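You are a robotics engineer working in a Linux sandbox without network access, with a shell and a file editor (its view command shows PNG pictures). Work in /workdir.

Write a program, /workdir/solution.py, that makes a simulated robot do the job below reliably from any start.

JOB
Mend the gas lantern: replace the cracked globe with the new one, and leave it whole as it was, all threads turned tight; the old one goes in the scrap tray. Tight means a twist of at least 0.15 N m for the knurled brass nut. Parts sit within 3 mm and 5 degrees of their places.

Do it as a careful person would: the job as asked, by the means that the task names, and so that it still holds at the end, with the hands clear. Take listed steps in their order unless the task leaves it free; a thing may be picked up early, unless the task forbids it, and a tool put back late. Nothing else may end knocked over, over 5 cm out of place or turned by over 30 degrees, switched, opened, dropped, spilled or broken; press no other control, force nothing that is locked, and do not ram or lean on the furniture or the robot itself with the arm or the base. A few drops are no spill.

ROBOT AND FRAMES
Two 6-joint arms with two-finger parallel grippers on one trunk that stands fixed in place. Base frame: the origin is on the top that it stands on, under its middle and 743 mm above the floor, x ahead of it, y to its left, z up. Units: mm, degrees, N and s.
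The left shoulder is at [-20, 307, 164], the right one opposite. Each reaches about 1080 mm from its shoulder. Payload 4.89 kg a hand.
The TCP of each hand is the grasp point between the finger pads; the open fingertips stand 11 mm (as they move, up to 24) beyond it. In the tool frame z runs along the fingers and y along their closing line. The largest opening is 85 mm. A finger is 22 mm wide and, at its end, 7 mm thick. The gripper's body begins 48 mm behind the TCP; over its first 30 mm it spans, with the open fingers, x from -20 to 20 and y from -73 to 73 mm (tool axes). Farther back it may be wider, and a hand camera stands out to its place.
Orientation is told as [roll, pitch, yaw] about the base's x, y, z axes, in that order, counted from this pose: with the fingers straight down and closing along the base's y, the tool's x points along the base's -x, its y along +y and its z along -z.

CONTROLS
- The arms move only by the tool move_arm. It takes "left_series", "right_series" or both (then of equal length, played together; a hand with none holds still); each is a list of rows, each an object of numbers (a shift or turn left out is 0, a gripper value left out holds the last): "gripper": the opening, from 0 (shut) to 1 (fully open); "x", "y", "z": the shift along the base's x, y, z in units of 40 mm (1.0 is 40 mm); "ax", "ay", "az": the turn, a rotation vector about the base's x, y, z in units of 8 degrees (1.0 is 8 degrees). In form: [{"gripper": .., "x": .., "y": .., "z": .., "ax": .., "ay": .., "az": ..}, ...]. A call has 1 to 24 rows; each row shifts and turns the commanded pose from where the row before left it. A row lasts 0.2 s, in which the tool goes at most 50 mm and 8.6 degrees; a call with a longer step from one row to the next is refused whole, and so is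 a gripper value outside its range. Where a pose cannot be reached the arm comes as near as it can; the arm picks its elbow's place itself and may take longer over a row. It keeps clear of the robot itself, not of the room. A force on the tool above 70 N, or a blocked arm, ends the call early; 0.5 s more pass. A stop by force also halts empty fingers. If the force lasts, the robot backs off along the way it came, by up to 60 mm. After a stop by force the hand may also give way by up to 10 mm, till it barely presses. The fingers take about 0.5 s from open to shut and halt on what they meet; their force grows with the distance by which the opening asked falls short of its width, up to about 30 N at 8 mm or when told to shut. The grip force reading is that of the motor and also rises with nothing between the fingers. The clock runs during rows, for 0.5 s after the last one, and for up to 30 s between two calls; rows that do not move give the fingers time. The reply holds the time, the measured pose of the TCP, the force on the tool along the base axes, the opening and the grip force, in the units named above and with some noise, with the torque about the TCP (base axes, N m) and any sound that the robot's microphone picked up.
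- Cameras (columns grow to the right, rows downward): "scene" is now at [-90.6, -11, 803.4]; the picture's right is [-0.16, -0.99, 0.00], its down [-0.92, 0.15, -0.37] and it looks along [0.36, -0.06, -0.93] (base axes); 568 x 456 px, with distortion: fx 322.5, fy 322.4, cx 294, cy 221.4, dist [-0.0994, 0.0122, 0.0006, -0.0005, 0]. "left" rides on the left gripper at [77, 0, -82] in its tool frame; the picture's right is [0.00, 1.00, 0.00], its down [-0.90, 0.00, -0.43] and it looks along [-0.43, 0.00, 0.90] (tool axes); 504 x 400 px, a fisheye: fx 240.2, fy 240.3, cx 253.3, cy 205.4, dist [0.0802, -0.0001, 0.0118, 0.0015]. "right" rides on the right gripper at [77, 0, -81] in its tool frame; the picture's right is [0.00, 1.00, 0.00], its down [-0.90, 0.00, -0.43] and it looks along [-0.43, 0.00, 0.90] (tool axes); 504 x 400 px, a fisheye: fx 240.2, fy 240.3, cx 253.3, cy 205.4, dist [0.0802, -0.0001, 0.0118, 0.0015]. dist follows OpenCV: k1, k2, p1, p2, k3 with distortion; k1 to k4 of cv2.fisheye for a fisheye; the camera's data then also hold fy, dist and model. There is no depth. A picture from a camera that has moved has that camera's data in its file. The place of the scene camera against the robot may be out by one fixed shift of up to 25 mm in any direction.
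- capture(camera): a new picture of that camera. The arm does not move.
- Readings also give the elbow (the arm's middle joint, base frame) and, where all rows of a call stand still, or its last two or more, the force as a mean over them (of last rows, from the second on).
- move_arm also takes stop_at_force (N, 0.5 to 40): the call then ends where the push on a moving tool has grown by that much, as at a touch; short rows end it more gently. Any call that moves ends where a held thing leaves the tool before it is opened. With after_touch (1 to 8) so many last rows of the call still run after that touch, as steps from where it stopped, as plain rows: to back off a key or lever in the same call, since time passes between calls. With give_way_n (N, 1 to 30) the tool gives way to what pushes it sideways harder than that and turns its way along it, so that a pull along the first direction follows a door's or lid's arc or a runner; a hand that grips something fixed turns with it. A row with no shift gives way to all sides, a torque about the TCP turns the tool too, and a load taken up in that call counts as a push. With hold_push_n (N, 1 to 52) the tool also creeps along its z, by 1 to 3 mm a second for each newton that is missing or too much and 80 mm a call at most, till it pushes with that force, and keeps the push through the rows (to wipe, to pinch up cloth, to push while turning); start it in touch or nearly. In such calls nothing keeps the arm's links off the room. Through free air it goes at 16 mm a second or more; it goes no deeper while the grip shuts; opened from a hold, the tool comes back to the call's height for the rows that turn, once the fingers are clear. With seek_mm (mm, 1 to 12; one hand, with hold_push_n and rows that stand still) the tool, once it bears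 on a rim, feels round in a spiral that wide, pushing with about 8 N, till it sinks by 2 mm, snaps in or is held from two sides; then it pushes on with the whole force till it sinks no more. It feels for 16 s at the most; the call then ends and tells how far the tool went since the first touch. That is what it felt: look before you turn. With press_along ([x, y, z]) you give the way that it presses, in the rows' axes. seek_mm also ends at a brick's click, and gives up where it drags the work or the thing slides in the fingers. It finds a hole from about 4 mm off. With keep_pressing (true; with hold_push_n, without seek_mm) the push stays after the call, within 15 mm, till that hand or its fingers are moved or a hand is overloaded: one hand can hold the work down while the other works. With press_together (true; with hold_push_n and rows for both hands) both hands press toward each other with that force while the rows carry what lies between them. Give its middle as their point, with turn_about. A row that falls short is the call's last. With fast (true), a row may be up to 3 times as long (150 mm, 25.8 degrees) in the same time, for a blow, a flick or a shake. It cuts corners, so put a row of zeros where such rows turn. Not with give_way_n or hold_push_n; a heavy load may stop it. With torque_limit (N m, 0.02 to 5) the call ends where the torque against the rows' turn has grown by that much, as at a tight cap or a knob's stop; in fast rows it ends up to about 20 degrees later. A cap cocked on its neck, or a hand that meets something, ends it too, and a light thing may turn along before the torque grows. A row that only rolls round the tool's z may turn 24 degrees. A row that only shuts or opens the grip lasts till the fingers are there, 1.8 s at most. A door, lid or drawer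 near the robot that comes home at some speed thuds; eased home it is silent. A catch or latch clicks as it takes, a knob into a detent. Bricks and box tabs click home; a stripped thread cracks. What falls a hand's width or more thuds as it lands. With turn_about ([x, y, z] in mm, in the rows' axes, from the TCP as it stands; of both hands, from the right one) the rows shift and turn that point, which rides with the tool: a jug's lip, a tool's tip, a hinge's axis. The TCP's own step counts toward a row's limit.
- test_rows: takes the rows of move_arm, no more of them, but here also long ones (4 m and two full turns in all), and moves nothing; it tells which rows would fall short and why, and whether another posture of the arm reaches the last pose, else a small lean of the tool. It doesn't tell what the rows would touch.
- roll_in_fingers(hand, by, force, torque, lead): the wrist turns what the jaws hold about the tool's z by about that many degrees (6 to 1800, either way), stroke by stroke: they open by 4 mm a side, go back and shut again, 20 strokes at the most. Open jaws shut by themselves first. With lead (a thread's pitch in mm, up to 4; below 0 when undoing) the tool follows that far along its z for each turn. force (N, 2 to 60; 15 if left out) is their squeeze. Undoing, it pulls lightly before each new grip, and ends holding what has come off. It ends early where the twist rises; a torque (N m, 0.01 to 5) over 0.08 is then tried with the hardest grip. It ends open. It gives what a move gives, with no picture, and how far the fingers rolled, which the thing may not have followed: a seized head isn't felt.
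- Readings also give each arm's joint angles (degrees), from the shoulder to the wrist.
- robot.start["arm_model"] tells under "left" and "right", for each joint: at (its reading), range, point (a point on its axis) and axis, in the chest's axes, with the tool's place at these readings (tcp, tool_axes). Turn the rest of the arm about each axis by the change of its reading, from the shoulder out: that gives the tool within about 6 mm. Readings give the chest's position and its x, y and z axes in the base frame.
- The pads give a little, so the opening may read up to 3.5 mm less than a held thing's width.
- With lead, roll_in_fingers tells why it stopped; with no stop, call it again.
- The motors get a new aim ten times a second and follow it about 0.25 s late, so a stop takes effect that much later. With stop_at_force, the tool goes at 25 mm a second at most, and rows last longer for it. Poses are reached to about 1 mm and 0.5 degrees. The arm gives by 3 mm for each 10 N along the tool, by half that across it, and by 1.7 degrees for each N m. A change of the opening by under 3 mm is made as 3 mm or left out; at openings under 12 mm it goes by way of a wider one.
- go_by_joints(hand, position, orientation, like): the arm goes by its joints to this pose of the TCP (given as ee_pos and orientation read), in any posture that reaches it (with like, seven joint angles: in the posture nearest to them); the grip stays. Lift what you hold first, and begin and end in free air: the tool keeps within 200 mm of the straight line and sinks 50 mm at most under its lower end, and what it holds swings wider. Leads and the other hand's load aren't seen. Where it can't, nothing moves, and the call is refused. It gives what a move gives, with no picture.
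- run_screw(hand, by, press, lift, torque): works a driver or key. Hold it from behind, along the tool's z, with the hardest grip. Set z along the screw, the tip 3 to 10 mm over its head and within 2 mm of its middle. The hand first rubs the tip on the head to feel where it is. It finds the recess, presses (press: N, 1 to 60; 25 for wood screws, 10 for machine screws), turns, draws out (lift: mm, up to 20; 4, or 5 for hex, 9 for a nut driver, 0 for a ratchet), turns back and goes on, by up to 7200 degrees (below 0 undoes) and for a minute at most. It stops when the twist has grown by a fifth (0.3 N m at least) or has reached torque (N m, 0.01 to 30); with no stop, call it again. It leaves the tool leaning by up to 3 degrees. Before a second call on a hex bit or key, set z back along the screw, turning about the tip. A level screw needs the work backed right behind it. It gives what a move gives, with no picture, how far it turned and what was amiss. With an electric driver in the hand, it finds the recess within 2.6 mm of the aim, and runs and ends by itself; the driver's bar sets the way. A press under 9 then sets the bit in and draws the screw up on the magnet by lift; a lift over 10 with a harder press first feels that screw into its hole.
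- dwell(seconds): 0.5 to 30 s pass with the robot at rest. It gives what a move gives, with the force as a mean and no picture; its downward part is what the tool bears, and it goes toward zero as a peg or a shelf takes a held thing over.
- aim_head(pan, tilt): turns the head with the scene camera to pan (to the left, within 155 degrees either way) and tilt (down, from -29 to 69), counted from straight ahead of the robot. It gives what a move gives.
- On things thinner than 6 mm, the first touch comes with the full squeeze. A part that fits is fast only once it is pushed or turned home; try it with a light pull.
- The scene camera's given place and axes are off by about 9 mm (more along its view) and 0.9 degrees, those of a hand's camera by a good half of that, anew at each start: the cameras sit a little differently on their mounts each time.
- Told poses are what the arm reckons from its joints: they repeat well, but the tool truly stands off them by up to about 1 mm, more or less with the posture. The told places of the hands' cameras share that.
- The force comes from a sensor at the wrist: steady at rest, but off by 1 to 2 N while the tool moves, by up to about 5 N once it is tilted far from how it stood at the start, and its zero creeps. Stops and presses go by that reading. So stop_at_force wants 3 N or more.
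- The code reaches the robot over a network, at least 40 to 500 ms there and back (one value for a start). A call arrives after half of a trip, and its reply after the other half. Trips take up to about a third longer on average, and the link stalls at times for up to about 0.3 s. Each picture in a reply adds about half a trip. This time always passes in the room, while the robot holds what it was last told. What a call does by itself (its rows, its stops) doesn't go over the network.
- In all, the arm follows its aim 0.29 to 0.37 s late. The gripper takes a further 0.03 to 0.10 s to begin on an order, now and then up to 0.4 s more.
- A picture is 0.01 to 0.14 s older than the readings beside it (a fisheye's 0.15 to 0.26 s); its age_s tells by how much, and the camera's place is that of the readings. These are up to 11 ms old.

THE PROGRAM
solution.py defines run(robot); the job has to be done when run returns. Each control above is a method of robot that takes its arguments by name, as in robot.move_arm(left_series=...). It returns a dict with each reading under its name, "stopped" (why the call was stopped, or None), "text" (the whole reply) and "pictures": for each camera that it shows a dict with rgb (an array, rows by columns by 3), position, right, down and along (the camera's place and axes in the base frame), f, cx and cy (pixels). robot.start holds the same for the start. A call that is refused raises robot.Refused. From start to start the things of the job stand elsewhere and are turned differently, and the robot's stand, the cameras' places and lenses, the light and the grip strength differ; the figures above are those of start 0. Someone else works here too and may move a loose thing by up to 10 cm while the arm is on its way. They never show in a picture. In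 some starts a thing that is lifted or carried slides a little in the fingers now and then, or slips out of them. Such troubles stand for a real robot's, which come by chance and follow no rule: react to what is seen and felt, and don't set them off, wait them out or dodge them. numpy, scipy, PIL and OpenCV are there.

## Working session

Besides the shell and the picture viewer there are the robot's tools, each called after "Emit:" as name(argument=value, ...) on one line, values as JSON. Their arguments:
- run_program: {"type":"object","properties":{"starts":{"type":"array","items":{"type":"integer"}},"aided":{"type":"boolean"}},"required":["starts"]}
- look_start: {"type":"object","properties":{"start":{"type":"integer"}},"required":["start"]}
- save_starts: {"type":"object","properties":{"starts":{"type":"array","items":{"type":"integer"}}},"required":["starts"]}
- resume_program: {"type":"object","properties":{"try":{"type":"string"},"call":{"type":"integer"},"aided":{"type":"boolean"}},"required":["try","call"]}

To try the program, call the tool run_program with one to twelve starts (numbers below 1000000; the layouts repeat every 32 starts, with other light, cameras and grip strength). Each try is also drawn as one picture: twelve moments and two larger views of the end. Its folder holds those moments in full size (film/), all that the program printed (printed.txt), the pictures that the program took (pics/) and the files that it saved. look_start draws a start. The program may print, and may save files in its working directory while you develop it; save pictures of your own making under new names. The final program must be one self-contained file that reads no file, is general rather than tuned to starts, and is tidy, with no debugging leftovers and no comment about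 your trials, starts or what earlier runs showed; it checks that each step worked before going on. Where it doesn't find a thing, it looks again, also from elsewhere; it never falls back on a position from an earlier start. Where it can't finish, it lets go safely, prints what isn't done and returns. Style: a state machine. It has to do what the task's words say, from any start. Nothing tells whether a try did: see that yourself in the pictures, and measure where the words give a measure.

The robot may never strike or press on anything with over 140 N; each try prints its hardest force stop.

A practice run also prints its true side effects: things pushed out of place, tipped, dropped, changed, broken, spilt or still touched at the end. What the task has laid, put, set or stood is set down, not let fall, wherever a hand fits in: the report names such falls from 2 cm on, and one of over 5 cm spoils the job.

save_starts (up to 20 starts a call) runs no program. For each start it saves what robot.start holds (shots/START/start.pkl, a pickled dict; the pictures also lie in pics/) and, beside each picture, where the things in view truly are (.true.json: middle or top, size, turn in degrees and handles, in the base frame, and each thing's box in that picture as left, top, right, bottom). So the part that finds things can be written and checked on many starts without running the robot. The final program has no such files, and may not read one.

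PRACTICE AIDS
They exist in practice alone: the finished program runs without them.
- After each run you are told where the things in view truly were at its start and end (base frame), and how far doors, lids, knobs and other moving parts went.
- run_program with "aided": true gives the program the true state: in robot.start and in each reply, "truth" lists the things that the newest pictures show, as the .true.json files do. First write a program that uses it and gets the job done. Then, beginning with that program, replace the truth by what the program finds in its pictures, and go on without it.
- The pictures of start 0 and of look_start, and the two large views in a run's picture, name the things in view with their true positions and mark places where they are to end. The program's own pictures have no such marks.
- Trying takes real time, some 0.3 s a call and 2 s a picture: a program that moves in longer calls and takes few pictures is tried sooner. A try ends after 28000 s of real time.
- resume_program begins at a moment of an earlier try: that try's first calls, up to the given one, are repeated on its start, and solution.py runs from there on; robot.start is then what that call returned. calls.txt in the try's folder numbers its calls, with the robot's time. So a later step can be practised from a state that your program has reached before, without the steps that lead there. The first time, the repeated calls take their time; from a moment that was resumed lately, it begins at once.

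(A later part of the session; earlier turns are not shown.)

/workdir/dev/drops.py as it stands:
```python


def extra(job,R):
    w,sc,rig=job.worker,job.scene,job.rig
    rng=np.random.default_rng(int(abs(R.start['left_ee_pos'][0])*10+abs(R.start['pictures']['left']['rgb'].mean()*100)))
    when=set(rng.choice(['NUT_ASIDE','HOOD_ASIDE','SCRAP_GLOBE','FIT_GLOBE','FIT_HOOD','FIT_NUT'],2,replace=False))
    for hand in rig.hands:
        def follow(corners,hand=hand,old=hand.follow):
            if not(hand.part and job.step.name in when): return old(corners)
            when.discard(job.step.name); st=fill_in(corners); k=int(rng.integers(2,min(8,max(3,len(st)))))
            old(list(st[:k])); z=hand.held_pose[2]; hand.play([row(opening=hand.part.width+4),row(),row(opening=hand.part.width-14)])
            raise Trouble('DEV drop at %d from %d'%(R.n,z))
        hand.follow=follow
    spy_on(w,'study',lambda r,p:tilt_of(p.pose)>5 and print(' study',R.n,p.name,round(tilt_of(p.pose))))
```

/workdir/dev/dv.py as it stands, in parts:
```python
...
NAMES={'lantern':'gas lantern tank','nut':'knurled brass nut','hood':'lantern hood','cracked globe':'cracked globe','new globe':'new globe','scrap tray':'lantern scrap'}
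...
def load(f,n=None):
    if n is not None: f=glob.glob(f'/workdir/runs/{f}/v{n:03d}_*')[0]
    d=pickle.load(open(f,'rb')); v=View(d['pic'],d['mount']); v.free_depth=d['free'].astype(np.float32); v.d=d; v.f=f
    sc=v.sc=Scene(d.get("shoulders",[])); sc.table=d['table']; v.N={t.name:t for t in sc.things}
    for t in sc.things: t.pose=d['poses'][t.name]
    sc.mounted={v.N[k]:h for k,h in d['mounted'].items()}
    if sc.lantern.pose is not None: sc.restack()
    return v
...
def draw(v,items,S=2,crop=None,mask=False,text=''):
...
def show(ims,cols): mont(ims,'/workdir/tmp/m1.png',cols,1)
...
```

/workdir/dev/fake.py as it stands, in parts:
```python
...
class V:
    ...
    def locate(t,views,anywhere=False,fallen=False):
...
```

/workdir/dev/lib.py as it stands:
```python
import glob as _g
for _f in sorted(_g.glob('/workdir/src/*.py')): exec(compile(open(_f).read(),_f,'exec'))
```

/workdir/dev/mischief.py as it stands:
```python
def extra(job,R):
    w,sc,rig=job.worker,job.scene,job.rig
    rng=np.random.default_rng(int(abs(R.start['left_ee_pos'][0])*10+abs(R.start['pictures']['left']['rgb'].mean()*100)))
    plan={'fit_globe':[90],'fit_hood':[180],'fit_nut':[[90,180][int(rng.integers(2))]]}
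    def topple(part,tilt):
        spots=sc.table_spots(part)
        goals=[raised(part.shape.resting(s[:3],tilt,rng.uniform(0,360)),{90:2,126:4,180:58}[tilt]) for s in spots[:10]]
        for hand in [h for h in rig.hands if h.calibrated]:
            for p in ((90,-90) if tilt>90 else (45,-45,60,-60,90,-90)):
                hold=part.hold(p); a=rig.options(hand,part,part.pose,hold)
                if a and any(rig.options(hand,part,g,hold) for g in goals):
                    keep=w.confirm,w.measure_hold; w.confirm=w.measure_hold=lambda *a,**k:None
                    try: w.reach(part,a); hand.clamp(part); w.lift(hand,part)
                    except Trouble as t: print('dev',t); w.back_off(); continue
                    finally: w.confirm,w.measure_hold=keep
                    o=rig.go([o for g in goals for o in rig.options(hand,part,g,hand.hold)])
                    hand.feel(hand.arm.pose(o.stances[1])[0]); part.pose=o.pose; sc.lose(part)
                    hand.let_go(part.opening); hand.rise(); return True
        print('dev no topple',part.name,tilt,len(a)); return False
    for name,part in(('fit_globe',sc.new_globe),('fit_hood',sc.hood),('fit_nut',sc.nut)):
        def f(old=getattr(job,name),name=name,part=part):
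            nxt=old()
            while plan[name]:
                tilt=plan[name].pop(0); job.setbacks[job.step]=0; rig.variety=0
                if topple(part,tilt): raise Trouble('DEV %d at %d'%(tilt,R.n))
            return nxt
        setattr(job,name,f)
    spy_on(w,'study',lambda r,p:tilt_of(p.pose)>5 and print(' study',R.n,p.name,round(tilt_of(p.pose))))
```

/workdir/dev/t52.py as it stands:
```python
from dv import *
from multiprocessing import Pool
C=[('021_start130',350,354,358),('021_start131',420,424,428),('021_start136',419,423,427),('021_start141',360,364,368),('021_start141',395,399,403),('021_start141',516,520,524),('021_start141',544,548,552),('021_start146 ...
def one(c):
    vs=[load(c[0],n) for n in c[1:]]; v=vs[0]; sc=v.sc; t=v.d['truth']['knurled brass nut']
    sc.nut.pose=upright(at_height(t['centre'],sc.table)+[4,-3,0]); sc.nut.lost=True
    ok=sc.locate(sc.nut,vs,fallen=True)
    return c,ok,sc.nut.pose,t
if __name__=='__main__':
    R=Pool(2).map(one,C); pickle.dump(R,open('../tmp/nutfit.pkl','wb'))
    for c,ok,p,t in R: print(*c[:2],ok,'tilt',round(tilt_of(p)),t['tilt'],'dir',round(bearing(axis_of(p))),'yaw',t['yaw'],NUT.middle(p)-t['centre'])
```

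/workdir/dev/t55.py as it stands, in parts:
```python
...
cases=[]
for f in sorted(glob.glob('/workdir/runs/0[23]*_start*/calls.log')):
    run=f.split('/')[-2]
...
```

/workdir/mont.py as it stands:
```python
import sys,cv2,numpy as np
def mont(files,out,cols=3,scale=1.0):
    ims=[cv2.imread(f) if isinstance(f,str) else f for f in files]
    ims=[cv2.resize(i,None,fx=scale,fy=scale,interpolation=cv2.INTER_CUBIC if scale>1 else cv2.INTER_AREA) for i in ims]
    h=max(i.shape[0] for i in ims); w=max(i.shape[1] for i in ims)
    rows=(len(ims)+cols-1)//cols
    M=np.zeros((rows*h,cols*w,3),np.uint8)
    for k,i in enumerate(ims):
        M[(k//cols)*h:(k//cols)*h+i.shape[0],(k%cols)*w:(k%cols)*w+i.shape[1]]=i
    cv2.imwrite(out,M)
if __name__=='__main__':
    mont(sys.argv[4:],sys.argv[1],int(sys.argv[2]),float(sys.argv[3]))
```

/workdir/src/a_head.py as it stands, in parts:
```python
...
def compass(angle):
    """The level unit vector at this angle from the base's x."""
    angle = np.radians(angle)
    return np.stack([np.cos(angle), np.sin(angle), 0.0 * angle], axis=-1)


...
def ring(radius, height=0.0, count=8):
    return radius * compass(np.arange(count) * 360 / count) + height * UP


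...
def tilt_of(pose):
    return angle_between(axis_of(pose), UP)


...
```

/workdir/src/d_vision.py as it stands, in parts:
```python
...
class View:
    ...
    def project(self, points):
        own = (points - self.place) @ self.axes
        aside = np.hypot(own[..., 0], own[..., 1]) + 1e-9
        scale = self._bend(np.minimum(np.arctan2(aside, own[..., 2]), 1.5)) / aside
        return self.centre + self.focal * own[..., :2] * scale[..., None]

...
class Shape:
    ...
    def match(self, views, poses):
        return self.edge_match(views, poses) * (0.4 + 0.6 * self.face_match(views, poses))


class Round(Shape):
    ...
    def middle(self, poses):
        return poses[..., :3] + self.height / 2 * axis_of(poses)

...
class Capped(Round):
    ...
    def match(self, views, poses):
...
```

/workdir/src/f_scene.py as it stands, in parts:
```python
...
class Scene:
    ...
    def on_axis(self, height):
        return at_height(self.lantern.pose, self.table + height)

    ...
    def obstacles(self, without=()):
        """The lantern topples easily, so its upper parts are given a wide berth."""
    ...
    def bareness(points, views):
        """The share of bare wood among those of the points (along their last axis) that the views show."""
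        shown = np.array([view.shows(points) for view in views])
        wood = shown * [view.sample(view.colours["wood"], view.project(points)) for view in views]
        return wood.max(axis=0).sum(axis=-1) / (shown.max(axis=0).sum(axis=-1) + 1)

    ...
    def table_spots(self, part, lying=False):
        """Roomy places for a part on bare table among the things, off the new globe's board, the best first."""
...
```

```bash
cd /workdir; cd dev; cat > t57.py <<'E'
from dv import *
import re
from multiprocessing import Pool
cases=[]
for f in sorted(glob.glob('/workdir/runs/0[23]*_start*/calls.log')):
    run=f.split('/')[-2]
    if int(run[:3])<21: continue
    ns=sorted(int(x.split('/')[-1][1:].split('_')[0]) for x in glob.glob(f'/workdir/runs/{run}/v*.pkl'))
    for l in open(f):
        m=re.match(r'# (\d+) FIT \S+ (nut|hood|new_globe) r12 v3 (\S+) (\S+) (\S+) (\S+) tilt (\S+) (\d+)$',l.strip())
        if m and not(m[2]=='nut' and int(m[8])>45) and int(m[1]) in ns: i=ns.index(int(m[1])); cases.append((run,m[2].replace('_',' '),*ns[i-2:i+1]))
def one(c):
    vs=[load(c[0],n) for n in c[2:]]; v=vs[-1]; sc=v.sc; t=v.d['truth'][NAMES[c[1]]]; part=v.N[c[1]]
    ok=sc.locate(part,vs,fallen=True)
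    return c[0][4:],c[1],c[2],ok,round(tilt_of(part.pose)),t['tilt'],round(np.linalg.norm((part.shape.middle(part.pose)-t['centre'])[:2]))
if __name__=='__main__':
    print(len(cases))
    R=Pool(2).map(one,cases)
    print([r for r in R if not r[3] or abs(r[4]-r[5])>4 or r[6]>3]); print(sum(r[1]=='nut' for r in R))
E
timeout 570 python t57.py
```

```text
127
[('start164', 'new globe', 266, True, 90, 9, 122), ('start164', 'new globe', 351, True, 90, 9, 203), ('start164', 'hood', 393, True, 0, 0, 205), ('start164', 'nut', 463, True, 0, 0, 80), ('start164', 'nut', 490, True, 180, 0, 80), ('start220', 'hood', 243, True, 0, 0, 58)]
36
```

```bash
cd /workdir/dev; cat lib.py; cat > t58.py <<'E'
from t57 import *
ims=[]
for c in cases:
    if (c[0][4:],c[2]) in [('start164',266),('start164',351),('start164',393),('start164',463),('start164',490),('start220',243)]:
        vs=[load(c[0],n) for n in c[2:]]; v=vs[-1]; part=v.N[c[1]]; v.sc.locate(part,vs,fallen=True)
        ims.append(draw(v,[(part.shape,part.pose)],1,90))
show(ims,6)
E
python t58.py
```

```text
import glob as _g
for _f in sorted(_g.glob('/workdir/src/*.py')): exec(compile(open(_f).read(),_f,'exec'))
```

View /workdir/tmp/m1.png

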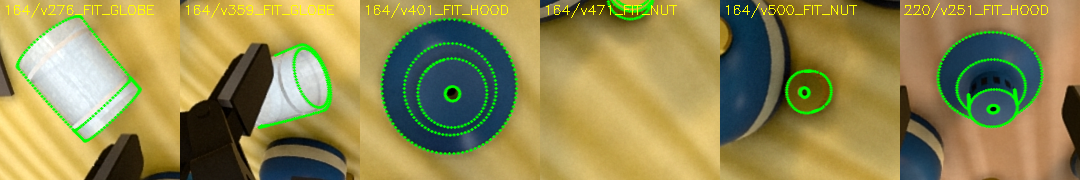

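```bash
cd /workdir; python - <<'E'
d=open('dev/drops.py').read().replace('def extra(','def drops(')
m=open('dev/mischief.py').read().replace('def extra(','def near(')
m=m.replace("plan={'fit_globe':[90],'fit_hood':[180],'fit_nut':[[90,180][int(rng.integers(2))]]}","plan={'fit_globe':[],'fit_hood':[],'fit_nut':[90]}")
m=m.replace("spots=sc.table_spots(part)\n","spots=[s for s in (sc.on_axis(0)+rng.uniform(90,120)*compass(rng.uniform(0,360)) for _ in range(60)) if min(o(s) for o in sc.obstacles([part])+sc.plates)>25 and sc.bareness(s+ring(30),sc.overview)>.7]\n").replace('spots[:10]','spots[:30]')
open('dev/near.py','w').write(d+m+'''

def extra(job,R):
    (near if int(R.start['pictures']['left']['rgb'].sum())%2 else drops)(job,R)
''')
E
./build tail near
```

```text
2150 solution.py
```

Emit:
run_program(starts=[249,236,240,246,250,255,245,231,225,227], aided=true)

```text
start 249: the program ran to its end; ended at 856 s after 475 calls; force stops 0; side effects: none; picture: runs/041_start249/film.png
truly, at the start (base frame, mm): gas lantern tank middle [147.0, -85.0, 106.0], turned 81.0 degrees; new globe middle [267.0, -355.0, 40.0], turned -133.0 degrees; lantern hood middle [147.0, -85.0, 180.0], turned 81.0 degrees; knurled brass nut middle [147.0, -85.0, 210.0], turned 81.0 degrees; cracked globe middle [147.0, -85.0, 132.0], turned 81.0 degrees; lantern scrap top [153.0, 176.0, 3.0], turned 63.0 degrees
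truly, at the end (base frame, mm): gas lantern tank middle [148.0, -85.0, 106.0], turned 82.0 degrees; new globe middle [149.0, -86.0, 132.0], turned -179.0 degrees; lantern hood middle [149.0, -85.0, 180.0], turned 84.0 degrees; knurled brass nut middle [148.0, -85.0, 210.0], turned -89.0 degrees; cracked globe middle [157.0, 174.0, 38.0], turned 35.0 degrees; lantern scrap top [153.0, 176.0, 3.0], turned 63.0 degrees; scrap tray middle [153.0, 176.0, 13.0], turned 63.0 degrees
Setback in trying to put the nut back: DEV 90 at 308.
 study 327 nut 90
The nut took 0.25 N m and is 0.3 mm from its first height.
The lantern is mended and the cracked globe is in the scrap tray.
l0 l15 l0 l0 l15 l0 l45 l60 l15 856s

start 236: the program ran to its end; ended at 852 s after 430 calls; force stops 0; side effects: none; picture: runs/041_start236/film.png
truly, at the start (base frame, mm): gas lantern tank middle [162.0, 39.0, 100.0], turned 89.0 degrees; new globe middle [247.0, -243.0, 33.0], turned 47.0 degrees; lantern hood middle [162.0, 39.0, 174.0], turned 89.0 degrees; knurled brass nut middle [162.0, 39.0, 204.0], turned 89.0 degrees; cracked globe middle [162.0, 39.0, 126.0], turned 89.0 degrees; lantern scrap top [183.0, 217.0, -3.0], turned 58.0 degrees
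truly, at the end (base frame, mm): gas lantern tank middle [161.0, 39.0, 100.0], turned 87.0 degrees; new globe middle [161.0, 39.0, 126.0], turned 74.0 degrees; lantern hood middle [161.0, 39.0, 174.0], turned 73.0 degrees; knurled brass nut middle [161.0, 39.0, 204.0], turned 33.0 degrees; cracked globe middle [184.0, 217.0, 32.0], turned 57.0 degrees; lantern scrap top [183.0, 217.0, -3.0], turned 58.0 degrees; scrap tray middle [183.0, 217.0, 7.0], turned 58.0 degrees
!! 158 heard: thud
Setback in trying to set the hood aside: DEV drop at 158 from 237.
 study 206 new globe 11
!! 268 heard: thud
Setback in trying to put the hood back: DEV drop at 268 from 199.
The nut took 0.25 N m and is 0.0 mm from its first height.
The lantern is mended and the cracked globe is in the scrap tray.
l0 l0 l0 l11 l0 l0 l0 852s

start 240: the program ran to its end; ended at 824 s after 498 calls; force stops 0; side effects: none; picture: runs/041_start240/film.png
truly, at the start (base frame, mm): gas lantern tank middle [157.0, -25.0, 101.0], turned 41.0 degrees; new globe middle [166.0, -235.0, 35.0], turned -1.0 degrees; lantern hood middle [157.0, -25.0, 175.0], turned 41.0 degrees; knurled brass nut middle [157.0, -25.0, 205.0], turned 41.0 degrees; cracked globe middle [157.0, -25.0, 127.0], turned 41.0 degrees; lantern scrap top [203.0, 270.0, -2.0], turned 103.0 degrees
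truly, at the end (base frame, mm): gas lantern tank middle [157.0, -26.0, 101.0], turned 46.0 degrees; new globe middle [157.0, -26.0, 127.0], turned 64.0 degrees; lantern hood middle [158.0, -25.0, 174.0], turned 16.0 degrees; knurled brass nut middle [157.0, -26.0, 204.0], turned -135.0 degrees; cracked globe middle [201.0, 268.0, 33.0], turned 89.0 degrees; lantern scrap top [203.0, 270.0, -2.0], turned 103.0 degrees; scrap tray middle [203.0, 270.0, 8.0], turned 103.0 degrees
Setback in trying to set the nut aside: DEV drop at 129 from 236.
!! 328 heard: thud
Setback in trying to put the hood back: DEV drop at 328 from 205.
The nut took 0.25 N m and is 0.3 mm from its first height.
The lantern is mended and the cracked globe is in the scrap tray.
l0 l0 r0 r0 r0 r0 r0 l0 824s

start 246: the program ran to its end; ended at 1202 s after 505 calls; force stops 0; side effects: none; picture: runs/041_start246/film.png
truly, at the start (base frame, mm): gas lantern tank middle [184.0, 51.0, 98.0], turned 37.0 degrees; new globe middle [162.0, -259.0, 29.0], turned 12.0 degrees; lantern hood middle [184.0, 51.0, 172.0], turned 37.0 degrees; knurled brass nut middle [184.0, 51.0, 202.0], turned 37.0 degrees; cracked globe middle [184.0, 51.0, 124.0], turned 37.0 degrees; lantern scrap top [204.0, 288.0, -5.0], turned 92.0 degrees
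truly, at the end (base frame, mm): gas lantern tank middle [185.0, 51.0, 98.0], turned 37.0 degrees; new globe middle [184.0, 50.0, 124.0], turned -174.0 degrees; lantern hood middle [83.0, 2.0, 18.0], turned 154.0 degrees; knurled brass nut middle [79.0, 140.0, 0.0], turned 55.0 degrees; cracked globe middle [220.0, 270.0, 30.0], turned 81.0 degrees; lantern scrap top [204.0, 288.0, -5.0], turned 92.0 degrees; spare globe board middle [218.0, -200.0, -6.0], turned 93.0 degrees; lantern leaflet middle [-232.0, -156.0, 123.0], turned 110.0 degrees; scrap tray middle [204.0, 288.0, 5.0], turned 92.0 degrees
!! 158 heard: thud
Setback in trying to set the hood aside: DEV drop at 158 from 207.
 study 211 new globe 7
Setback in trying to fit the new globe: there is no free way for the hand.
Setback in trying to fit the new globe: there is no free way for the hand.
Setback in trying to put the hood back: the hood has moved.
 study 316 hood 126
Setback in trying to put the hood back: no hand can take the hood to its place.
 study 334 hood 126
Setback in trying to put the hood back: no hand can take the hood to its place.
 study 352 hood 126
Setback in trying to put the hood back: no hand can take the hood to its place.
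 study 372 hood 126
Setback in trying to put the hood back: no hand can take the hood to its place.
 study 391 hood 126
Setback in trying to put the hood back: no hand can take the hood to its place.
 study 409 hood 126
Setback in trying to put the hood back: no hand can take the hood to its place.
 study 427 hood 126
Setback in trying to put the hood back: no hand can take the hood to its place.
 study 446 hood 126
Setback in trying to put the hood back: no hand can take the hood to its place.
 study 465 hood 126
Setback in trying to put the hood back: no hand can take the hood to its place.
 study 483 hood 126
Setback in trying to put the hood back: no hand can take the hood to its place.
 study 501 hood 126
Setback in trying to put the hood back: no hand can take the hood to its place.
Not done: put the hood back; put the nut back; tighten the nut; check the finished work.
l0 l0 l0 l7 l0 1202s

start 250: the program ran to its end; ended at 1174 s after 664 calls; force stops 0; side effects: none; picture: runs/041_start250/film.png
truly, at the start (base frame, mm): gas lantern tank middle [203.0, -11.0, 98.0], turned 96.0 degrees; new globe middle [198.0, -297.0, 32.0], turned 82.0 degrees; lantern hood middle [203.0, -11.0, 172.0], turned 96.0 degrees; knurled brass nut middle [203.0, -11.0, 202.0], turned 96.0 degrees; cracked globe middle [203.0, -11.0, 124.0], turned 96.0 degrees; lantern scrap top [137.0, 259.0, -5.0], turned 101.0 degrees
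truly, at the end (base frame, mm): gas lantern tank middle [204.0, -11.0, 98.0], turned 97.0 degrees; new globe middle [203.0, -11.0, 124.0], turned 37.0 degrees; lantern hood middle [204.0, -12.0, 172.0], turned 99.0 degrees; knurled brass nut middle [204.0, -11.0, 202.0], turned 1.0 degrees; cracked globe middle [138.0, 257.0, 30.0], turned 159.0 degrees; lantern scrap top [137.0, 259.0, -5.0], turned 101.0 degrees; scrap tray middle [137.0, 259.0, 5.0], turned 101.0 degrees
Setback in trying to put the hood back: the hood has moved.
!! 341 heard: thud
Setback in trying to put the nut back: the right hand did not end its move (stopped in row 7 (right hand): the held thing left the tool; the commanded pose is now the measured one).
 study 369 nut 90
dev the nut does not come free
dev the nut does not come free
dev the nut does not come free
dev the nut does not come free
dev the nut does not come free
dev the nut does not come free
dev the nut does not come free
dev the nut does not come free
dev no topple nut 90 0
The nut took 0.22 N m and is 0.2 mm from its first height.
The lantern is mended and the cracked globe is in the scrap tray.
r0 l0 r0 l0 l0 r1 l30 r0 l45 l60 l60 l90 r45 r60 r60 r90 1173s

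start 255: the program ran to its end; ended at 1039 s after 545 calls; force stops 0; side effects: none; picture: runs/041_start255/film.png
truly, at the start (base frame, mm): gas lantern tank middle [179.0, 113.0, 102.0], turned 136.0 degrees; new globe middle [148.0, -214.0, 35.0], turned -169.0 degrees; lantern hood middle [179.0, 113.0, 176.0], turned 136.0 degrees; knurled brass nut middle [179.0, 113.0, 206.0], turned 136.0 degrees; cracked globe middle [179.0, 113.0, 128.0], turned 136.0 degrees; lantern scrap top [255.0, 313.0, -1.0], turned 79.0 degrees
truly, at the end (base frame, mm): gas lantern tank middle [178.0, 114.0, 102.0], turned 135.0 degrees; new globe middle [177.0, 115.0, 128.0], turned -94.0 degrees; lantern hood middle [179.0, 114.0, 176.0], turned 139.0 degrees; knurled brass nut middle [178.0, 114.0, 206.0], turned 111.0 degrees; cracked globe middle [258.0, 313.0, 34.0], turned 92.0 degrees; lantern scrap top [255.0, 313.0, -1.0], turned 79.0 degrees; scrap tray middle [255.0, 313.0, 9.0], turned 79.0 degrees
Setback in trying to put the hood back: the hood has moved.
Setback in trying to put the nut back: DEV 90 at 373.
 study 394 nut 90
The nut took 0.22 N m and is 0.1 mm from its first height.
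The lantern is mended and the cracked globe is in the scrap tray.
l0 r0 r0 l12 l0 l0 l45 l60 l15 1039s

start 245: the program ran to its end; ended at 1512 s after 696 calls; force stops 0; side effects: none; picture: runs/041_start245/film.png
truly, at the start (base frame, mm): gas lantern tank middle [189.0, -41.0, 101.0], turned 92.0 degrees; new globe middle [201.0, -264.0, 35.0], turned 101.0 degrees; lantern hood middle [189.0, -41.0, 175.0], turned 92.0 degrees; knurled brass nut middle [189.0, -41.0, 205.0], turned 92.0 degrees; cracked globe middle [189.0, -41.0, 127.0], turned 92.0 degrees; lantern scrap top [301.0, 210.0, -2.0], turned 79.0 degrees; scrap tray middle [301.0, 210.0, 8.0], turned 79.0 degrees
truly, at the end (base frame, mm): gas lantern tank middle [190.0, -38.0, 101.0], turned 94.0 degrees; new globe middle [190.0, -38.0, 127.0], turned 131.0 degrees; lantern hood middle [190.0, -37.0, 174.0], turned 89.0 degrees; knurled brass nut middle [190.0, -38.0, 204.0], turned 107.0 degrees; cracked globe middle [304.0, 208.0, 33.0], turned 31.0 degrees; lantern scrap top [301.0, 210.0, -2.0], turned 79.0 degrees; scrap tray middle [301.0, 210.0, 8.0], turned 79.0 degrees
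Setback in trying to put the nut back: DEV 90 at 303.
Setback in trying to put the nut back: the nut is no longer in its place.
Setback in trying to put the nut back: the nut has moved.
 study 358 nut 90
Setback in trying to put the nut back: there is no free way for the hand.
Setback in trying to put the nut back: the nut is no longer in its place.
Setback in trying to put the nut back: the nut is no longer in its place.
Setback in trying to put the nut back: the nut is no longer in its place.
Setback in trying to put the nut back: the nut is not to be seen.
Setback in trying to put the nut back: the nut is no longer in its place.
Setback in trying to put the nut back: the nut is no longer in its place.
Setback in trying to put the nut back: the nut is no longer in its place.
 study 546 nut 90
The nut took 0.23 N m and is 0.4 mm from its first height.
The lantern is mended and the cracked globe is in the scrap tray.
r0 r0 r0 r0 r0 r0 r45 r30 r15 1511s

start 231: the program ran to its end; ended at 1875 s after 688 calls; force stops 0; side effects: lantern globe broken; keep carton was pushed out of place; picture: runs/041_start231/film.png
truly, at the start (base frame, mm): gas lantern tank middle [342.0, -23.0, 103.0], turned 83.0 degrees; new globe middle [203.0, -180.0, 36.0], turned -106.0 degrees; lantern hood middle [342.0, -23.0, 176.0], turned 83.0 degrees; knurled brass nut middle [342.0, -23.0, 206.0], turned 83.0 degrees; cracked globe middle [342.0, -23.0, 128.0], turned 83.0 degrees; lantern scrap top [496.0, 166.0, -1.0], turned 77.0 degrees; lantern leaflet middle [234.0, 297.0, 128.0], turned 52.0 degrees
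truly, at the end (base frame, mm): gas lantern tank middle [342.0, -22.0, 103.0], turned 85.0 degrees; new globe middle [7484.0, 6412.0, -60736.0], turned 133.0 degrees; lantern hood middle [50.0, -84.0, 23.0], turned 141.0 degrees; knurled brass nut middle [201.0, -20.0, 4.0], turned 144.0 degrees; cracked globe middle [495.0, 165.0, 34.0], turned 24.0 degrees; lantern scrap top [496.0, 166.0, -1.0], turned 77.0 degrees; spare globe board middle [243.0, -189.0, -2.0], turned 36.0 degrees
truly, parts that move: keep carton short first flap turns from 0 (shut) to 190 (open) degrees: 123.5 at the start, 123.5 to 142 on the way, 131.3 at the end; keep carton long rear flap turns from 0 (shut) to 190 (open) degrees: 150.4 at the start, 150.4 to 174.4 on the way, 174.4 at the end; keep carton short second flap turns from 0 (shut) to 190 (open) degrees: 120.4 at the start, 120.4 to 120.4 on the way, 120.4 at the end; keep carton long front flap turns from 0 (shut) to 190 (open) degrees: 151.7 at the start, 151.7 to 151.7 on the way, 151.7 at the end
!! 160 heard: thud
Setback in trying to set the hood aside: DEV drop at 160 from 212.
!! 232 heard: crash, thud
Setback in trying to fit the new globe: DEV drop at 232 from 238.
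Setback in trying to fit the new globe: the new globe is not to be seen.
Setback in trying to fit the new globe: the new globe is no longer in its place.
Setback in trying to fit the new globe: the new globe is not to be seen.
Setback in trying to fit the new globe: the new globe is no longer in its place.
Setback in trying to fit the new globe: the new globe is no longer in its place.
Setback in trying to fit the new globe: the new globe is not to be seen.
Setback in trying to fit the new globe: the new globe is not to be seen.
Setback in trying to fit the new globe: the new globe is not to be seen.
Setback in trying to fit the new globe: the new globe is not to be seen.
Setback in trying to fit the new globe: the new globe is not to be seen.
Setback in trying to fit the new globe: the new globe is not to be seen.
Not done: fit the new globe; put the hood back; put the nut back; tighten the nut; check the finished work.
l0 l0 l0 l0 1875s

start 225: the program ran to its end; ended at 889 s after 459 calls; force stops 0; side effects: none; picture: runs/041_start225/film.png
truly, at the start (base frame, mm): gas lantern tank middle [151.0, -11.0, 106.0], turned 156.0 degrees; new globe middle [267.0, -309.0, 40.0], turned 149.0 degrees; lantern hood middle [151.0, -11.0, 180.0], turned 156.0 degrees; knurled brass nut middle [151.0, -11.0, 210.0], turned 156.0 degrees; cracked globe middle [151.0, -11.0, 132.0], turned 156.0 degrees; lantern scrap top [174.0, 209.0, 3.0], turned 92.0 degrees
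truly, at the end (base frame, mm): gas lantern tank middle [149.0, -10.0, 106.0], turned 148.0 degrees; new globe middle [149.0, -10.0, 132.0], turned 170.0 degrees; lantern hood middle [149.0, -9.0, 180.0], turned 138.0 degrees; knurled brass nut middle [149.0, -10.0, 210.0], turned 141.0 degrees; cracked globe middle [174.0, 209.0, 38.0], turned -152.0 degrees; lantern scrap top [174.0, 209.0, 3.0], turned 92.0 degrees; scrap tray middle [174.0, 209.0, 13.0], turned 92.0 degrees
!! 128 heard: thud
Setback in trying to set the nut aside: DEV drop at 128 from 246.
Setback in trying to put the cracked globe in the scrap tray: the left hand did not end its move (stopped in row 4 (left hand): the held thing left the tool; the commanded pose is now the measured one).
!! 291 heard: thud
Setback in trying to put the hood back: DEV drop at 291 from 167.
The nut took 0.26 N m and is 0.1 mm from its first height.
The lantern is mended and the cracked globe is in the scrap tray.
l0 l0 l0 l0 l0 l0 l0 l0 888s

start 227: the program ran to its end; ended at 929 s after 473 calls; force stops 0; side effects: none; picture: runs/041_start227/film.png
truly, at the start (base frame, mm): gas lantern tank middle [213.0, -37.0, 102.0], turned 86.0 degrees; new globe middle [223.0, -259.0, 36.0], turned -98.0 degrees; lantern hood middle [213.0, -37.0, 176.0], turned 86.0 degrees; knurled brass nut middle [213.0, -37.0, 206.0], turned 86.0 degrees; cracked globe middle [213.0, -37.0, 128.0], turned 86.0 degrees; lantern scrap top [115.0, 178.0, -1.0], turned 72.0 degrees
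truly, at the end (base frame, mm): gas lantern tank middle [213.0, -35.0, 102.0], turned 88.0 degrees; new globe middle [213.0, -35.0, 128.0], turned -53.0 degrees; lantern hood middle [212.0, -36.0, 176.0], turned 86.0 degrees; knurled brass nut middle [213.0, -35.0, 206.0], turned 102.0 degrees; cracked globe middle [114.0, 179.0, 34.0], turned 41.0 degrees; lantern scrap top [115.0, 178.0, -1.0], turned 72.0 degrees; scrap tray middle [115.0, 178.0, 9.0], turned 72.0 degrees
Setback in trying to put the nut back: DEV 90 at 305.
 study 328 nut 90
The nut took 0.27 N m and is 0.2 mm from its first height.
The lantern is mended and the cracked globe is in the scrap tray.
l0 l0 l0 l0 l0 l0 l45 l30 l15 928s
```

```bash
cd /workdir; ./build; grep -n -i "carton" runs/041_start231/calls.log | cut -c1-260 | head -12; grep -E "FIT .* nut " runs/041_start245/calls.log | awk '$2>303 && $2<560' | awk '{k=$2; if(k!=p){printf "\n%s %s:",k,$7; p=k}; if($8>=0.3) printf " %s/%d[%d,%d]",$8,$13,$9,$10}' | cut -c1-170
```

```text
2044 solution.py
757:305 move_arm left_series 620.5 [-207.3, 329.5, 95.1] [-0.1, 0.1, -163.4] [-0.6, 0.6, -0.1] [-0.09, -0.06, 0.01] 82.1 [('reaflap', [-423, 488, 192], None, None), ('keecarton', [-325, 629, 75], 145.0, 0)] []
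763:309 move_arm left_series 625.1 [-407.5, 329.6, 94.2] [0.1, 0.1, -63.2] [-0.2, 0.6, -0.1] [-0.07, -0.01, 0.02] 82.1 [('reaflap', [-467, 500, 169], None, None), ('firflap', [-211, 508, 207], None, None), ('keecarton', [-346, 632, 75], 138.0, 0), ('secflap', 
986:366 move_arm left_series 801.1 [-205.2, 391.8, 94.3] [-0.2, 0.1, -174.1] [0.0, 0.4, 0.1] [-0.08, 0.02, 0.02] 82.1 [('firflap', [-220, 546, 194], None, None), ('reaflap', [-487, 549, 168], None, None), ('keecarton', [-365, 680, 75], 137.0, 0), ('froflap', [
992:370 move_arm left_series 805.3 [-349.9, 392.1, 93.7] [0.2, -0.1, -67.4] [0.4, 0.3, 0.2] [-0.04, 0.07, 0.0] 82.1 [('reaflap', [-488, 549, 168], None, None), ('firflap', [-227, 551, 203], None, None), ('keecarton', [-366, 680, 75], 137.0, 0), ('froflap', [-2

310 v1: 0.41/80[2,1] 0.41/80[2,1] 0.51/10[0,0] 0.38/79[1,1] 0.52/7[0,0] 0.41/80[2,1] 0.35/96[-3,3] 0.30/90[0,0] 0.40/100[-1,-2]
322 v3: 0.32/13[1,0] 0.32/7[-46,-65] 0.35/23[0,-2] 0.32/97[-68,-89] 0.36/16[-42,-59] 0.31/100[-39,-57] 0.30/86[-42,-66]
328 v1: 0.36/8[-2,-1] 0.38/103[-47,-76] 0.34/16[-3,0] 0.36/83[0,-8] 0.32/92[0,0]
332 v2: 0.49/11[-1,-1] 0.37/98[-49,-73] 0.36/98[-48,-73] 0.49/14[-1,-1] 0.42/109[0,0] 0.32/98[-4,0] 0.45/98[0,0] 0.34/95[-1,-5] 0.47/0[-1,-3]
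344 v3: 0.36/14[1,0] 0.41/15[-43,-64] 0.31/23[-42,-63] 0.36/105[-38,-66] 0.41/18[-44,-66] 0.31/79[-41,-65] 0.42/83[-41,-67] 0.37/97[-46,-67] 0.38/102[-41,-69] 0.35/194[-4
358 v3: 0.35/91[-52,-78] 0.36/92[-47,-70] 0.40/91[-36,-59] 0.41/90[-43,-70]
374 v3: 0.31/81[-45,-72] 0.35/80[-41,-68] 0.33/97[-45,-69]
380 v1: 0.33/91[-48,-84] 0.36/89[-49,-82] 0.34/90[-47,-84]
384 v2: 0.38/96[-46,-79] 0.33/83[-163,-3] 0.31/86[-158,-9] 0.38/89[-46,-79] 0.33/87[-47,-78]
388 v3: 0.34/96[-45,-79] 0.35/91[447,-493] 0.31/95[-47,-2] 0.56/89[455,-499]
400 v3: 0.33/106[567,-509] 0.32/89[366,-356]
406 v1:
410 v2: 0.34/92[127,-447] 0.39/90[125,-446] 0.45/92[120,-448]
422 v3: 0.31/101[39,-552]
428 v1:
432 v2: 0.30/3[-86,-94]
436 v3: 0.33/87[48,-410]
440 v4: 0.39/94[39,-507] 0.36/89[34,-544]
444 v5: 0.32/10[-84,-91] 0.31/13[-86,-90]
448 v6: 0.34/8[-52,31] 0.35/12[-51,32] 0.31/169[-52,30] 0.34/9[-52,31] 0.31/173[-53,30]
452 v6:
456 v6:
462 v6: 0.31/2[-81,18] 0.31/9[-81,17] 0.31/3[-82,18] 0.30/79[-75,21] 0.31/173[-81,18]
466 v6: 0.32/4[-81,18] 0.32/15[-85,20] 0.30/4[-81,19] 0.31/81[-76,21]
472 v1: 0.36/107[50,-435] 0.32/110[49,-439] 0.33/75[51,-429] 0.34/74[51,-436] 0.34/102[50,-441]
476 v2: 0.36/111[88,-87] 0.33/104[58,-324] 0.39/106[88,-84] 0.36/75[89,-80] 0.35/76[91,-81] 0.47/107[88,-81]
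488 v3:
494 v1: 0.39/25[-3,0] 0.36/89[0,1] 0.36/10[-3,1] 0.37/90[0,1] 0.33/86[-2,-5] 0.31/96[0,1]
498 v2: 0.44/5[-3,1] 0.48/32[-2,0] 0.47/33[-3,0] 0.46/15[-2,0] 0.35/95[0,0] 0.36/77[-2,0]
510 v3: 0.42/15[-2,-1] 0.42/17[-2,-1] 0.38/6[0,-9] 0.36/98[0,1] 0.41/19[-2,-2] 0.35/87[0,-1] 0.38/93[0,0] 0.30/78[-1,-4]
516 v1: 0.52/13[-1,-2] 0.34/78[-43,6] 0.50/14[-1,-3] 0.30/97[-2,0] 0.31/73[0,-7] 0.45/97[-1,1] 0.44/85[-1,-4] 0.49/0[0,-4]
528 v3: 0.30/6[-41,-65] 0.38/82[85,-56] 0.31/15[-38,-63] 0.30/175[-44,-64]
534 v1: 0.51/11[-1,0] 0.50/13[0,0] 0.40/85[1,0] 0.34/85[-5,3] 0.30/101[2,1] 0.31/70[-1,-2] 0.47/0[0,0]
546 v3: 0.34/12[-1,-3] 0.33/12[-1,-2] 0.42/87[0,0]
551 v1: 0.34/88[3,2]
555 v1: 0.32/87[0,0]
559 v1: 0.37/88[0,0]
```

View /workdir/runs/041_start231/film.png

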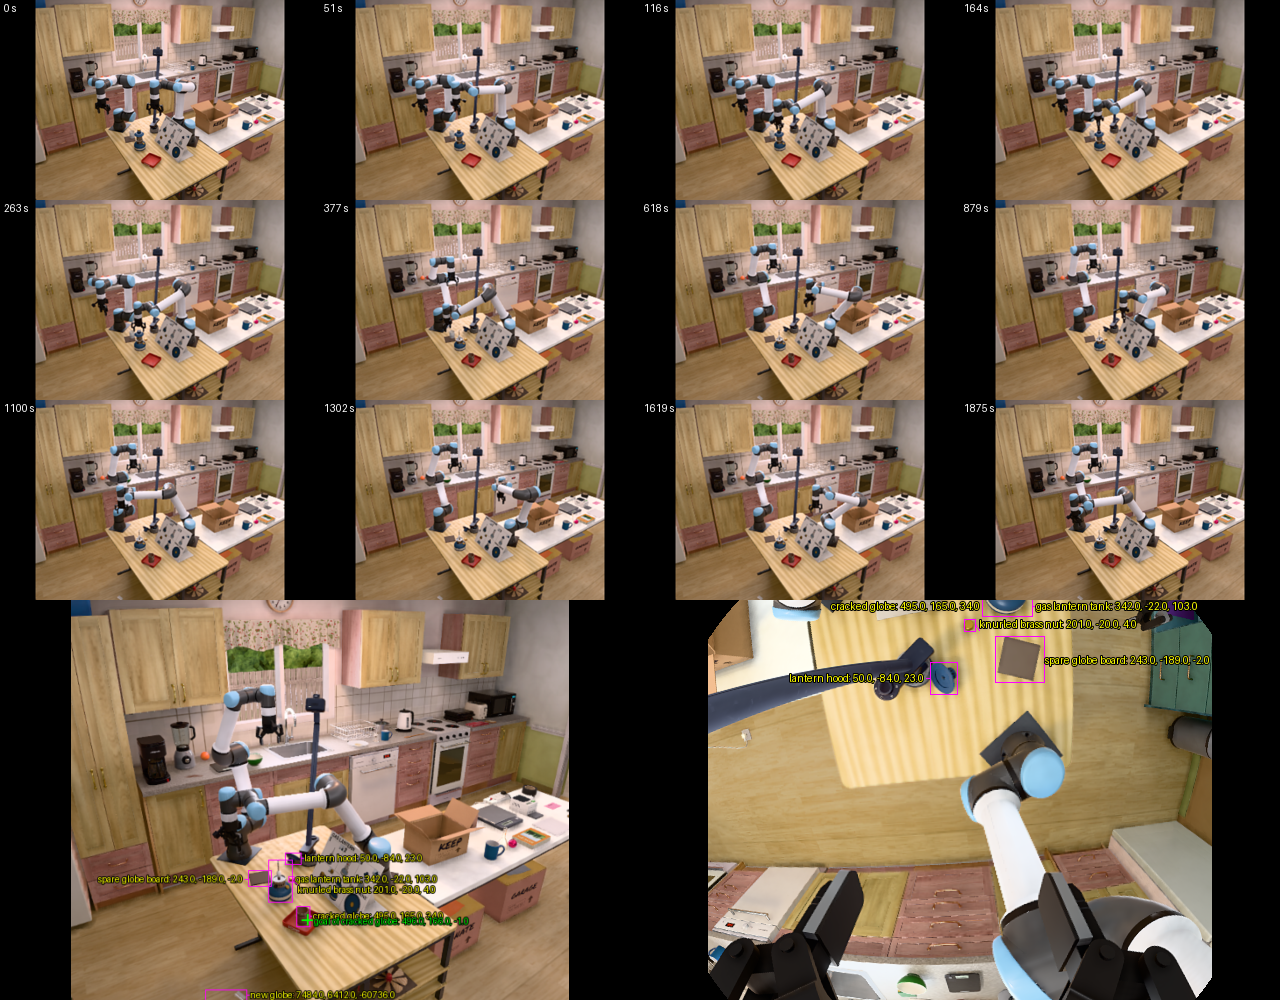

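```bash
cd /workdir/dev; cat > t59.py <<'E'
from dv import *
ims=[]; run='041_start245'
ns=sorted(int(x.split('/')[-1][1:].split('_')[0]) for x in glob.glob(f'/workdir/runs/{run}/v*.pkl'))
def crop(n,off=(0,0),r=50):
    v=load(run,n); c=np.array(v.d['truth']['knurled brass nut']['centre'],float)+[*off,0]
    px=np.clip(v.project(c).astype(int),r,[504-r,400-r]); im=draw(v,[],1.6,(px[0]-r,px[1]-r,px[0]+r,px[1]+r)); ims.append(im)
for last in (322,344,358,510,528,546):
    i=ns.index(last)
    for n in ns[i-2:i+1]: crop(n,(-20,-30),70)
for n,off in ((380,(-48,-84)),(388,(455,-499)),(410,(120,-448)),(440,(39,-507)),(472,(50,-435)),(476,(88,-81))): crop(n,off,70)
show(ims,6)
v=load(run,322); print(v.d['truth']['knurled brass nut'],v.sc.lantern.pose,v.d['mounted'])
E
python t59.py
```

```text
{'name': 'knurled brass nut', 'centre': [277.0, -4.0, 7.0], 'size': [28.0, 28.0, 18.0], 'yaw': 128.0, 'tilt': 87, 'foot_top_z': [-11.0, 25.0]} [189.9 -40.8  -6.5   0.1   0.   -0. ] {'new globe': 98.0, 'hood': 160.0}
```

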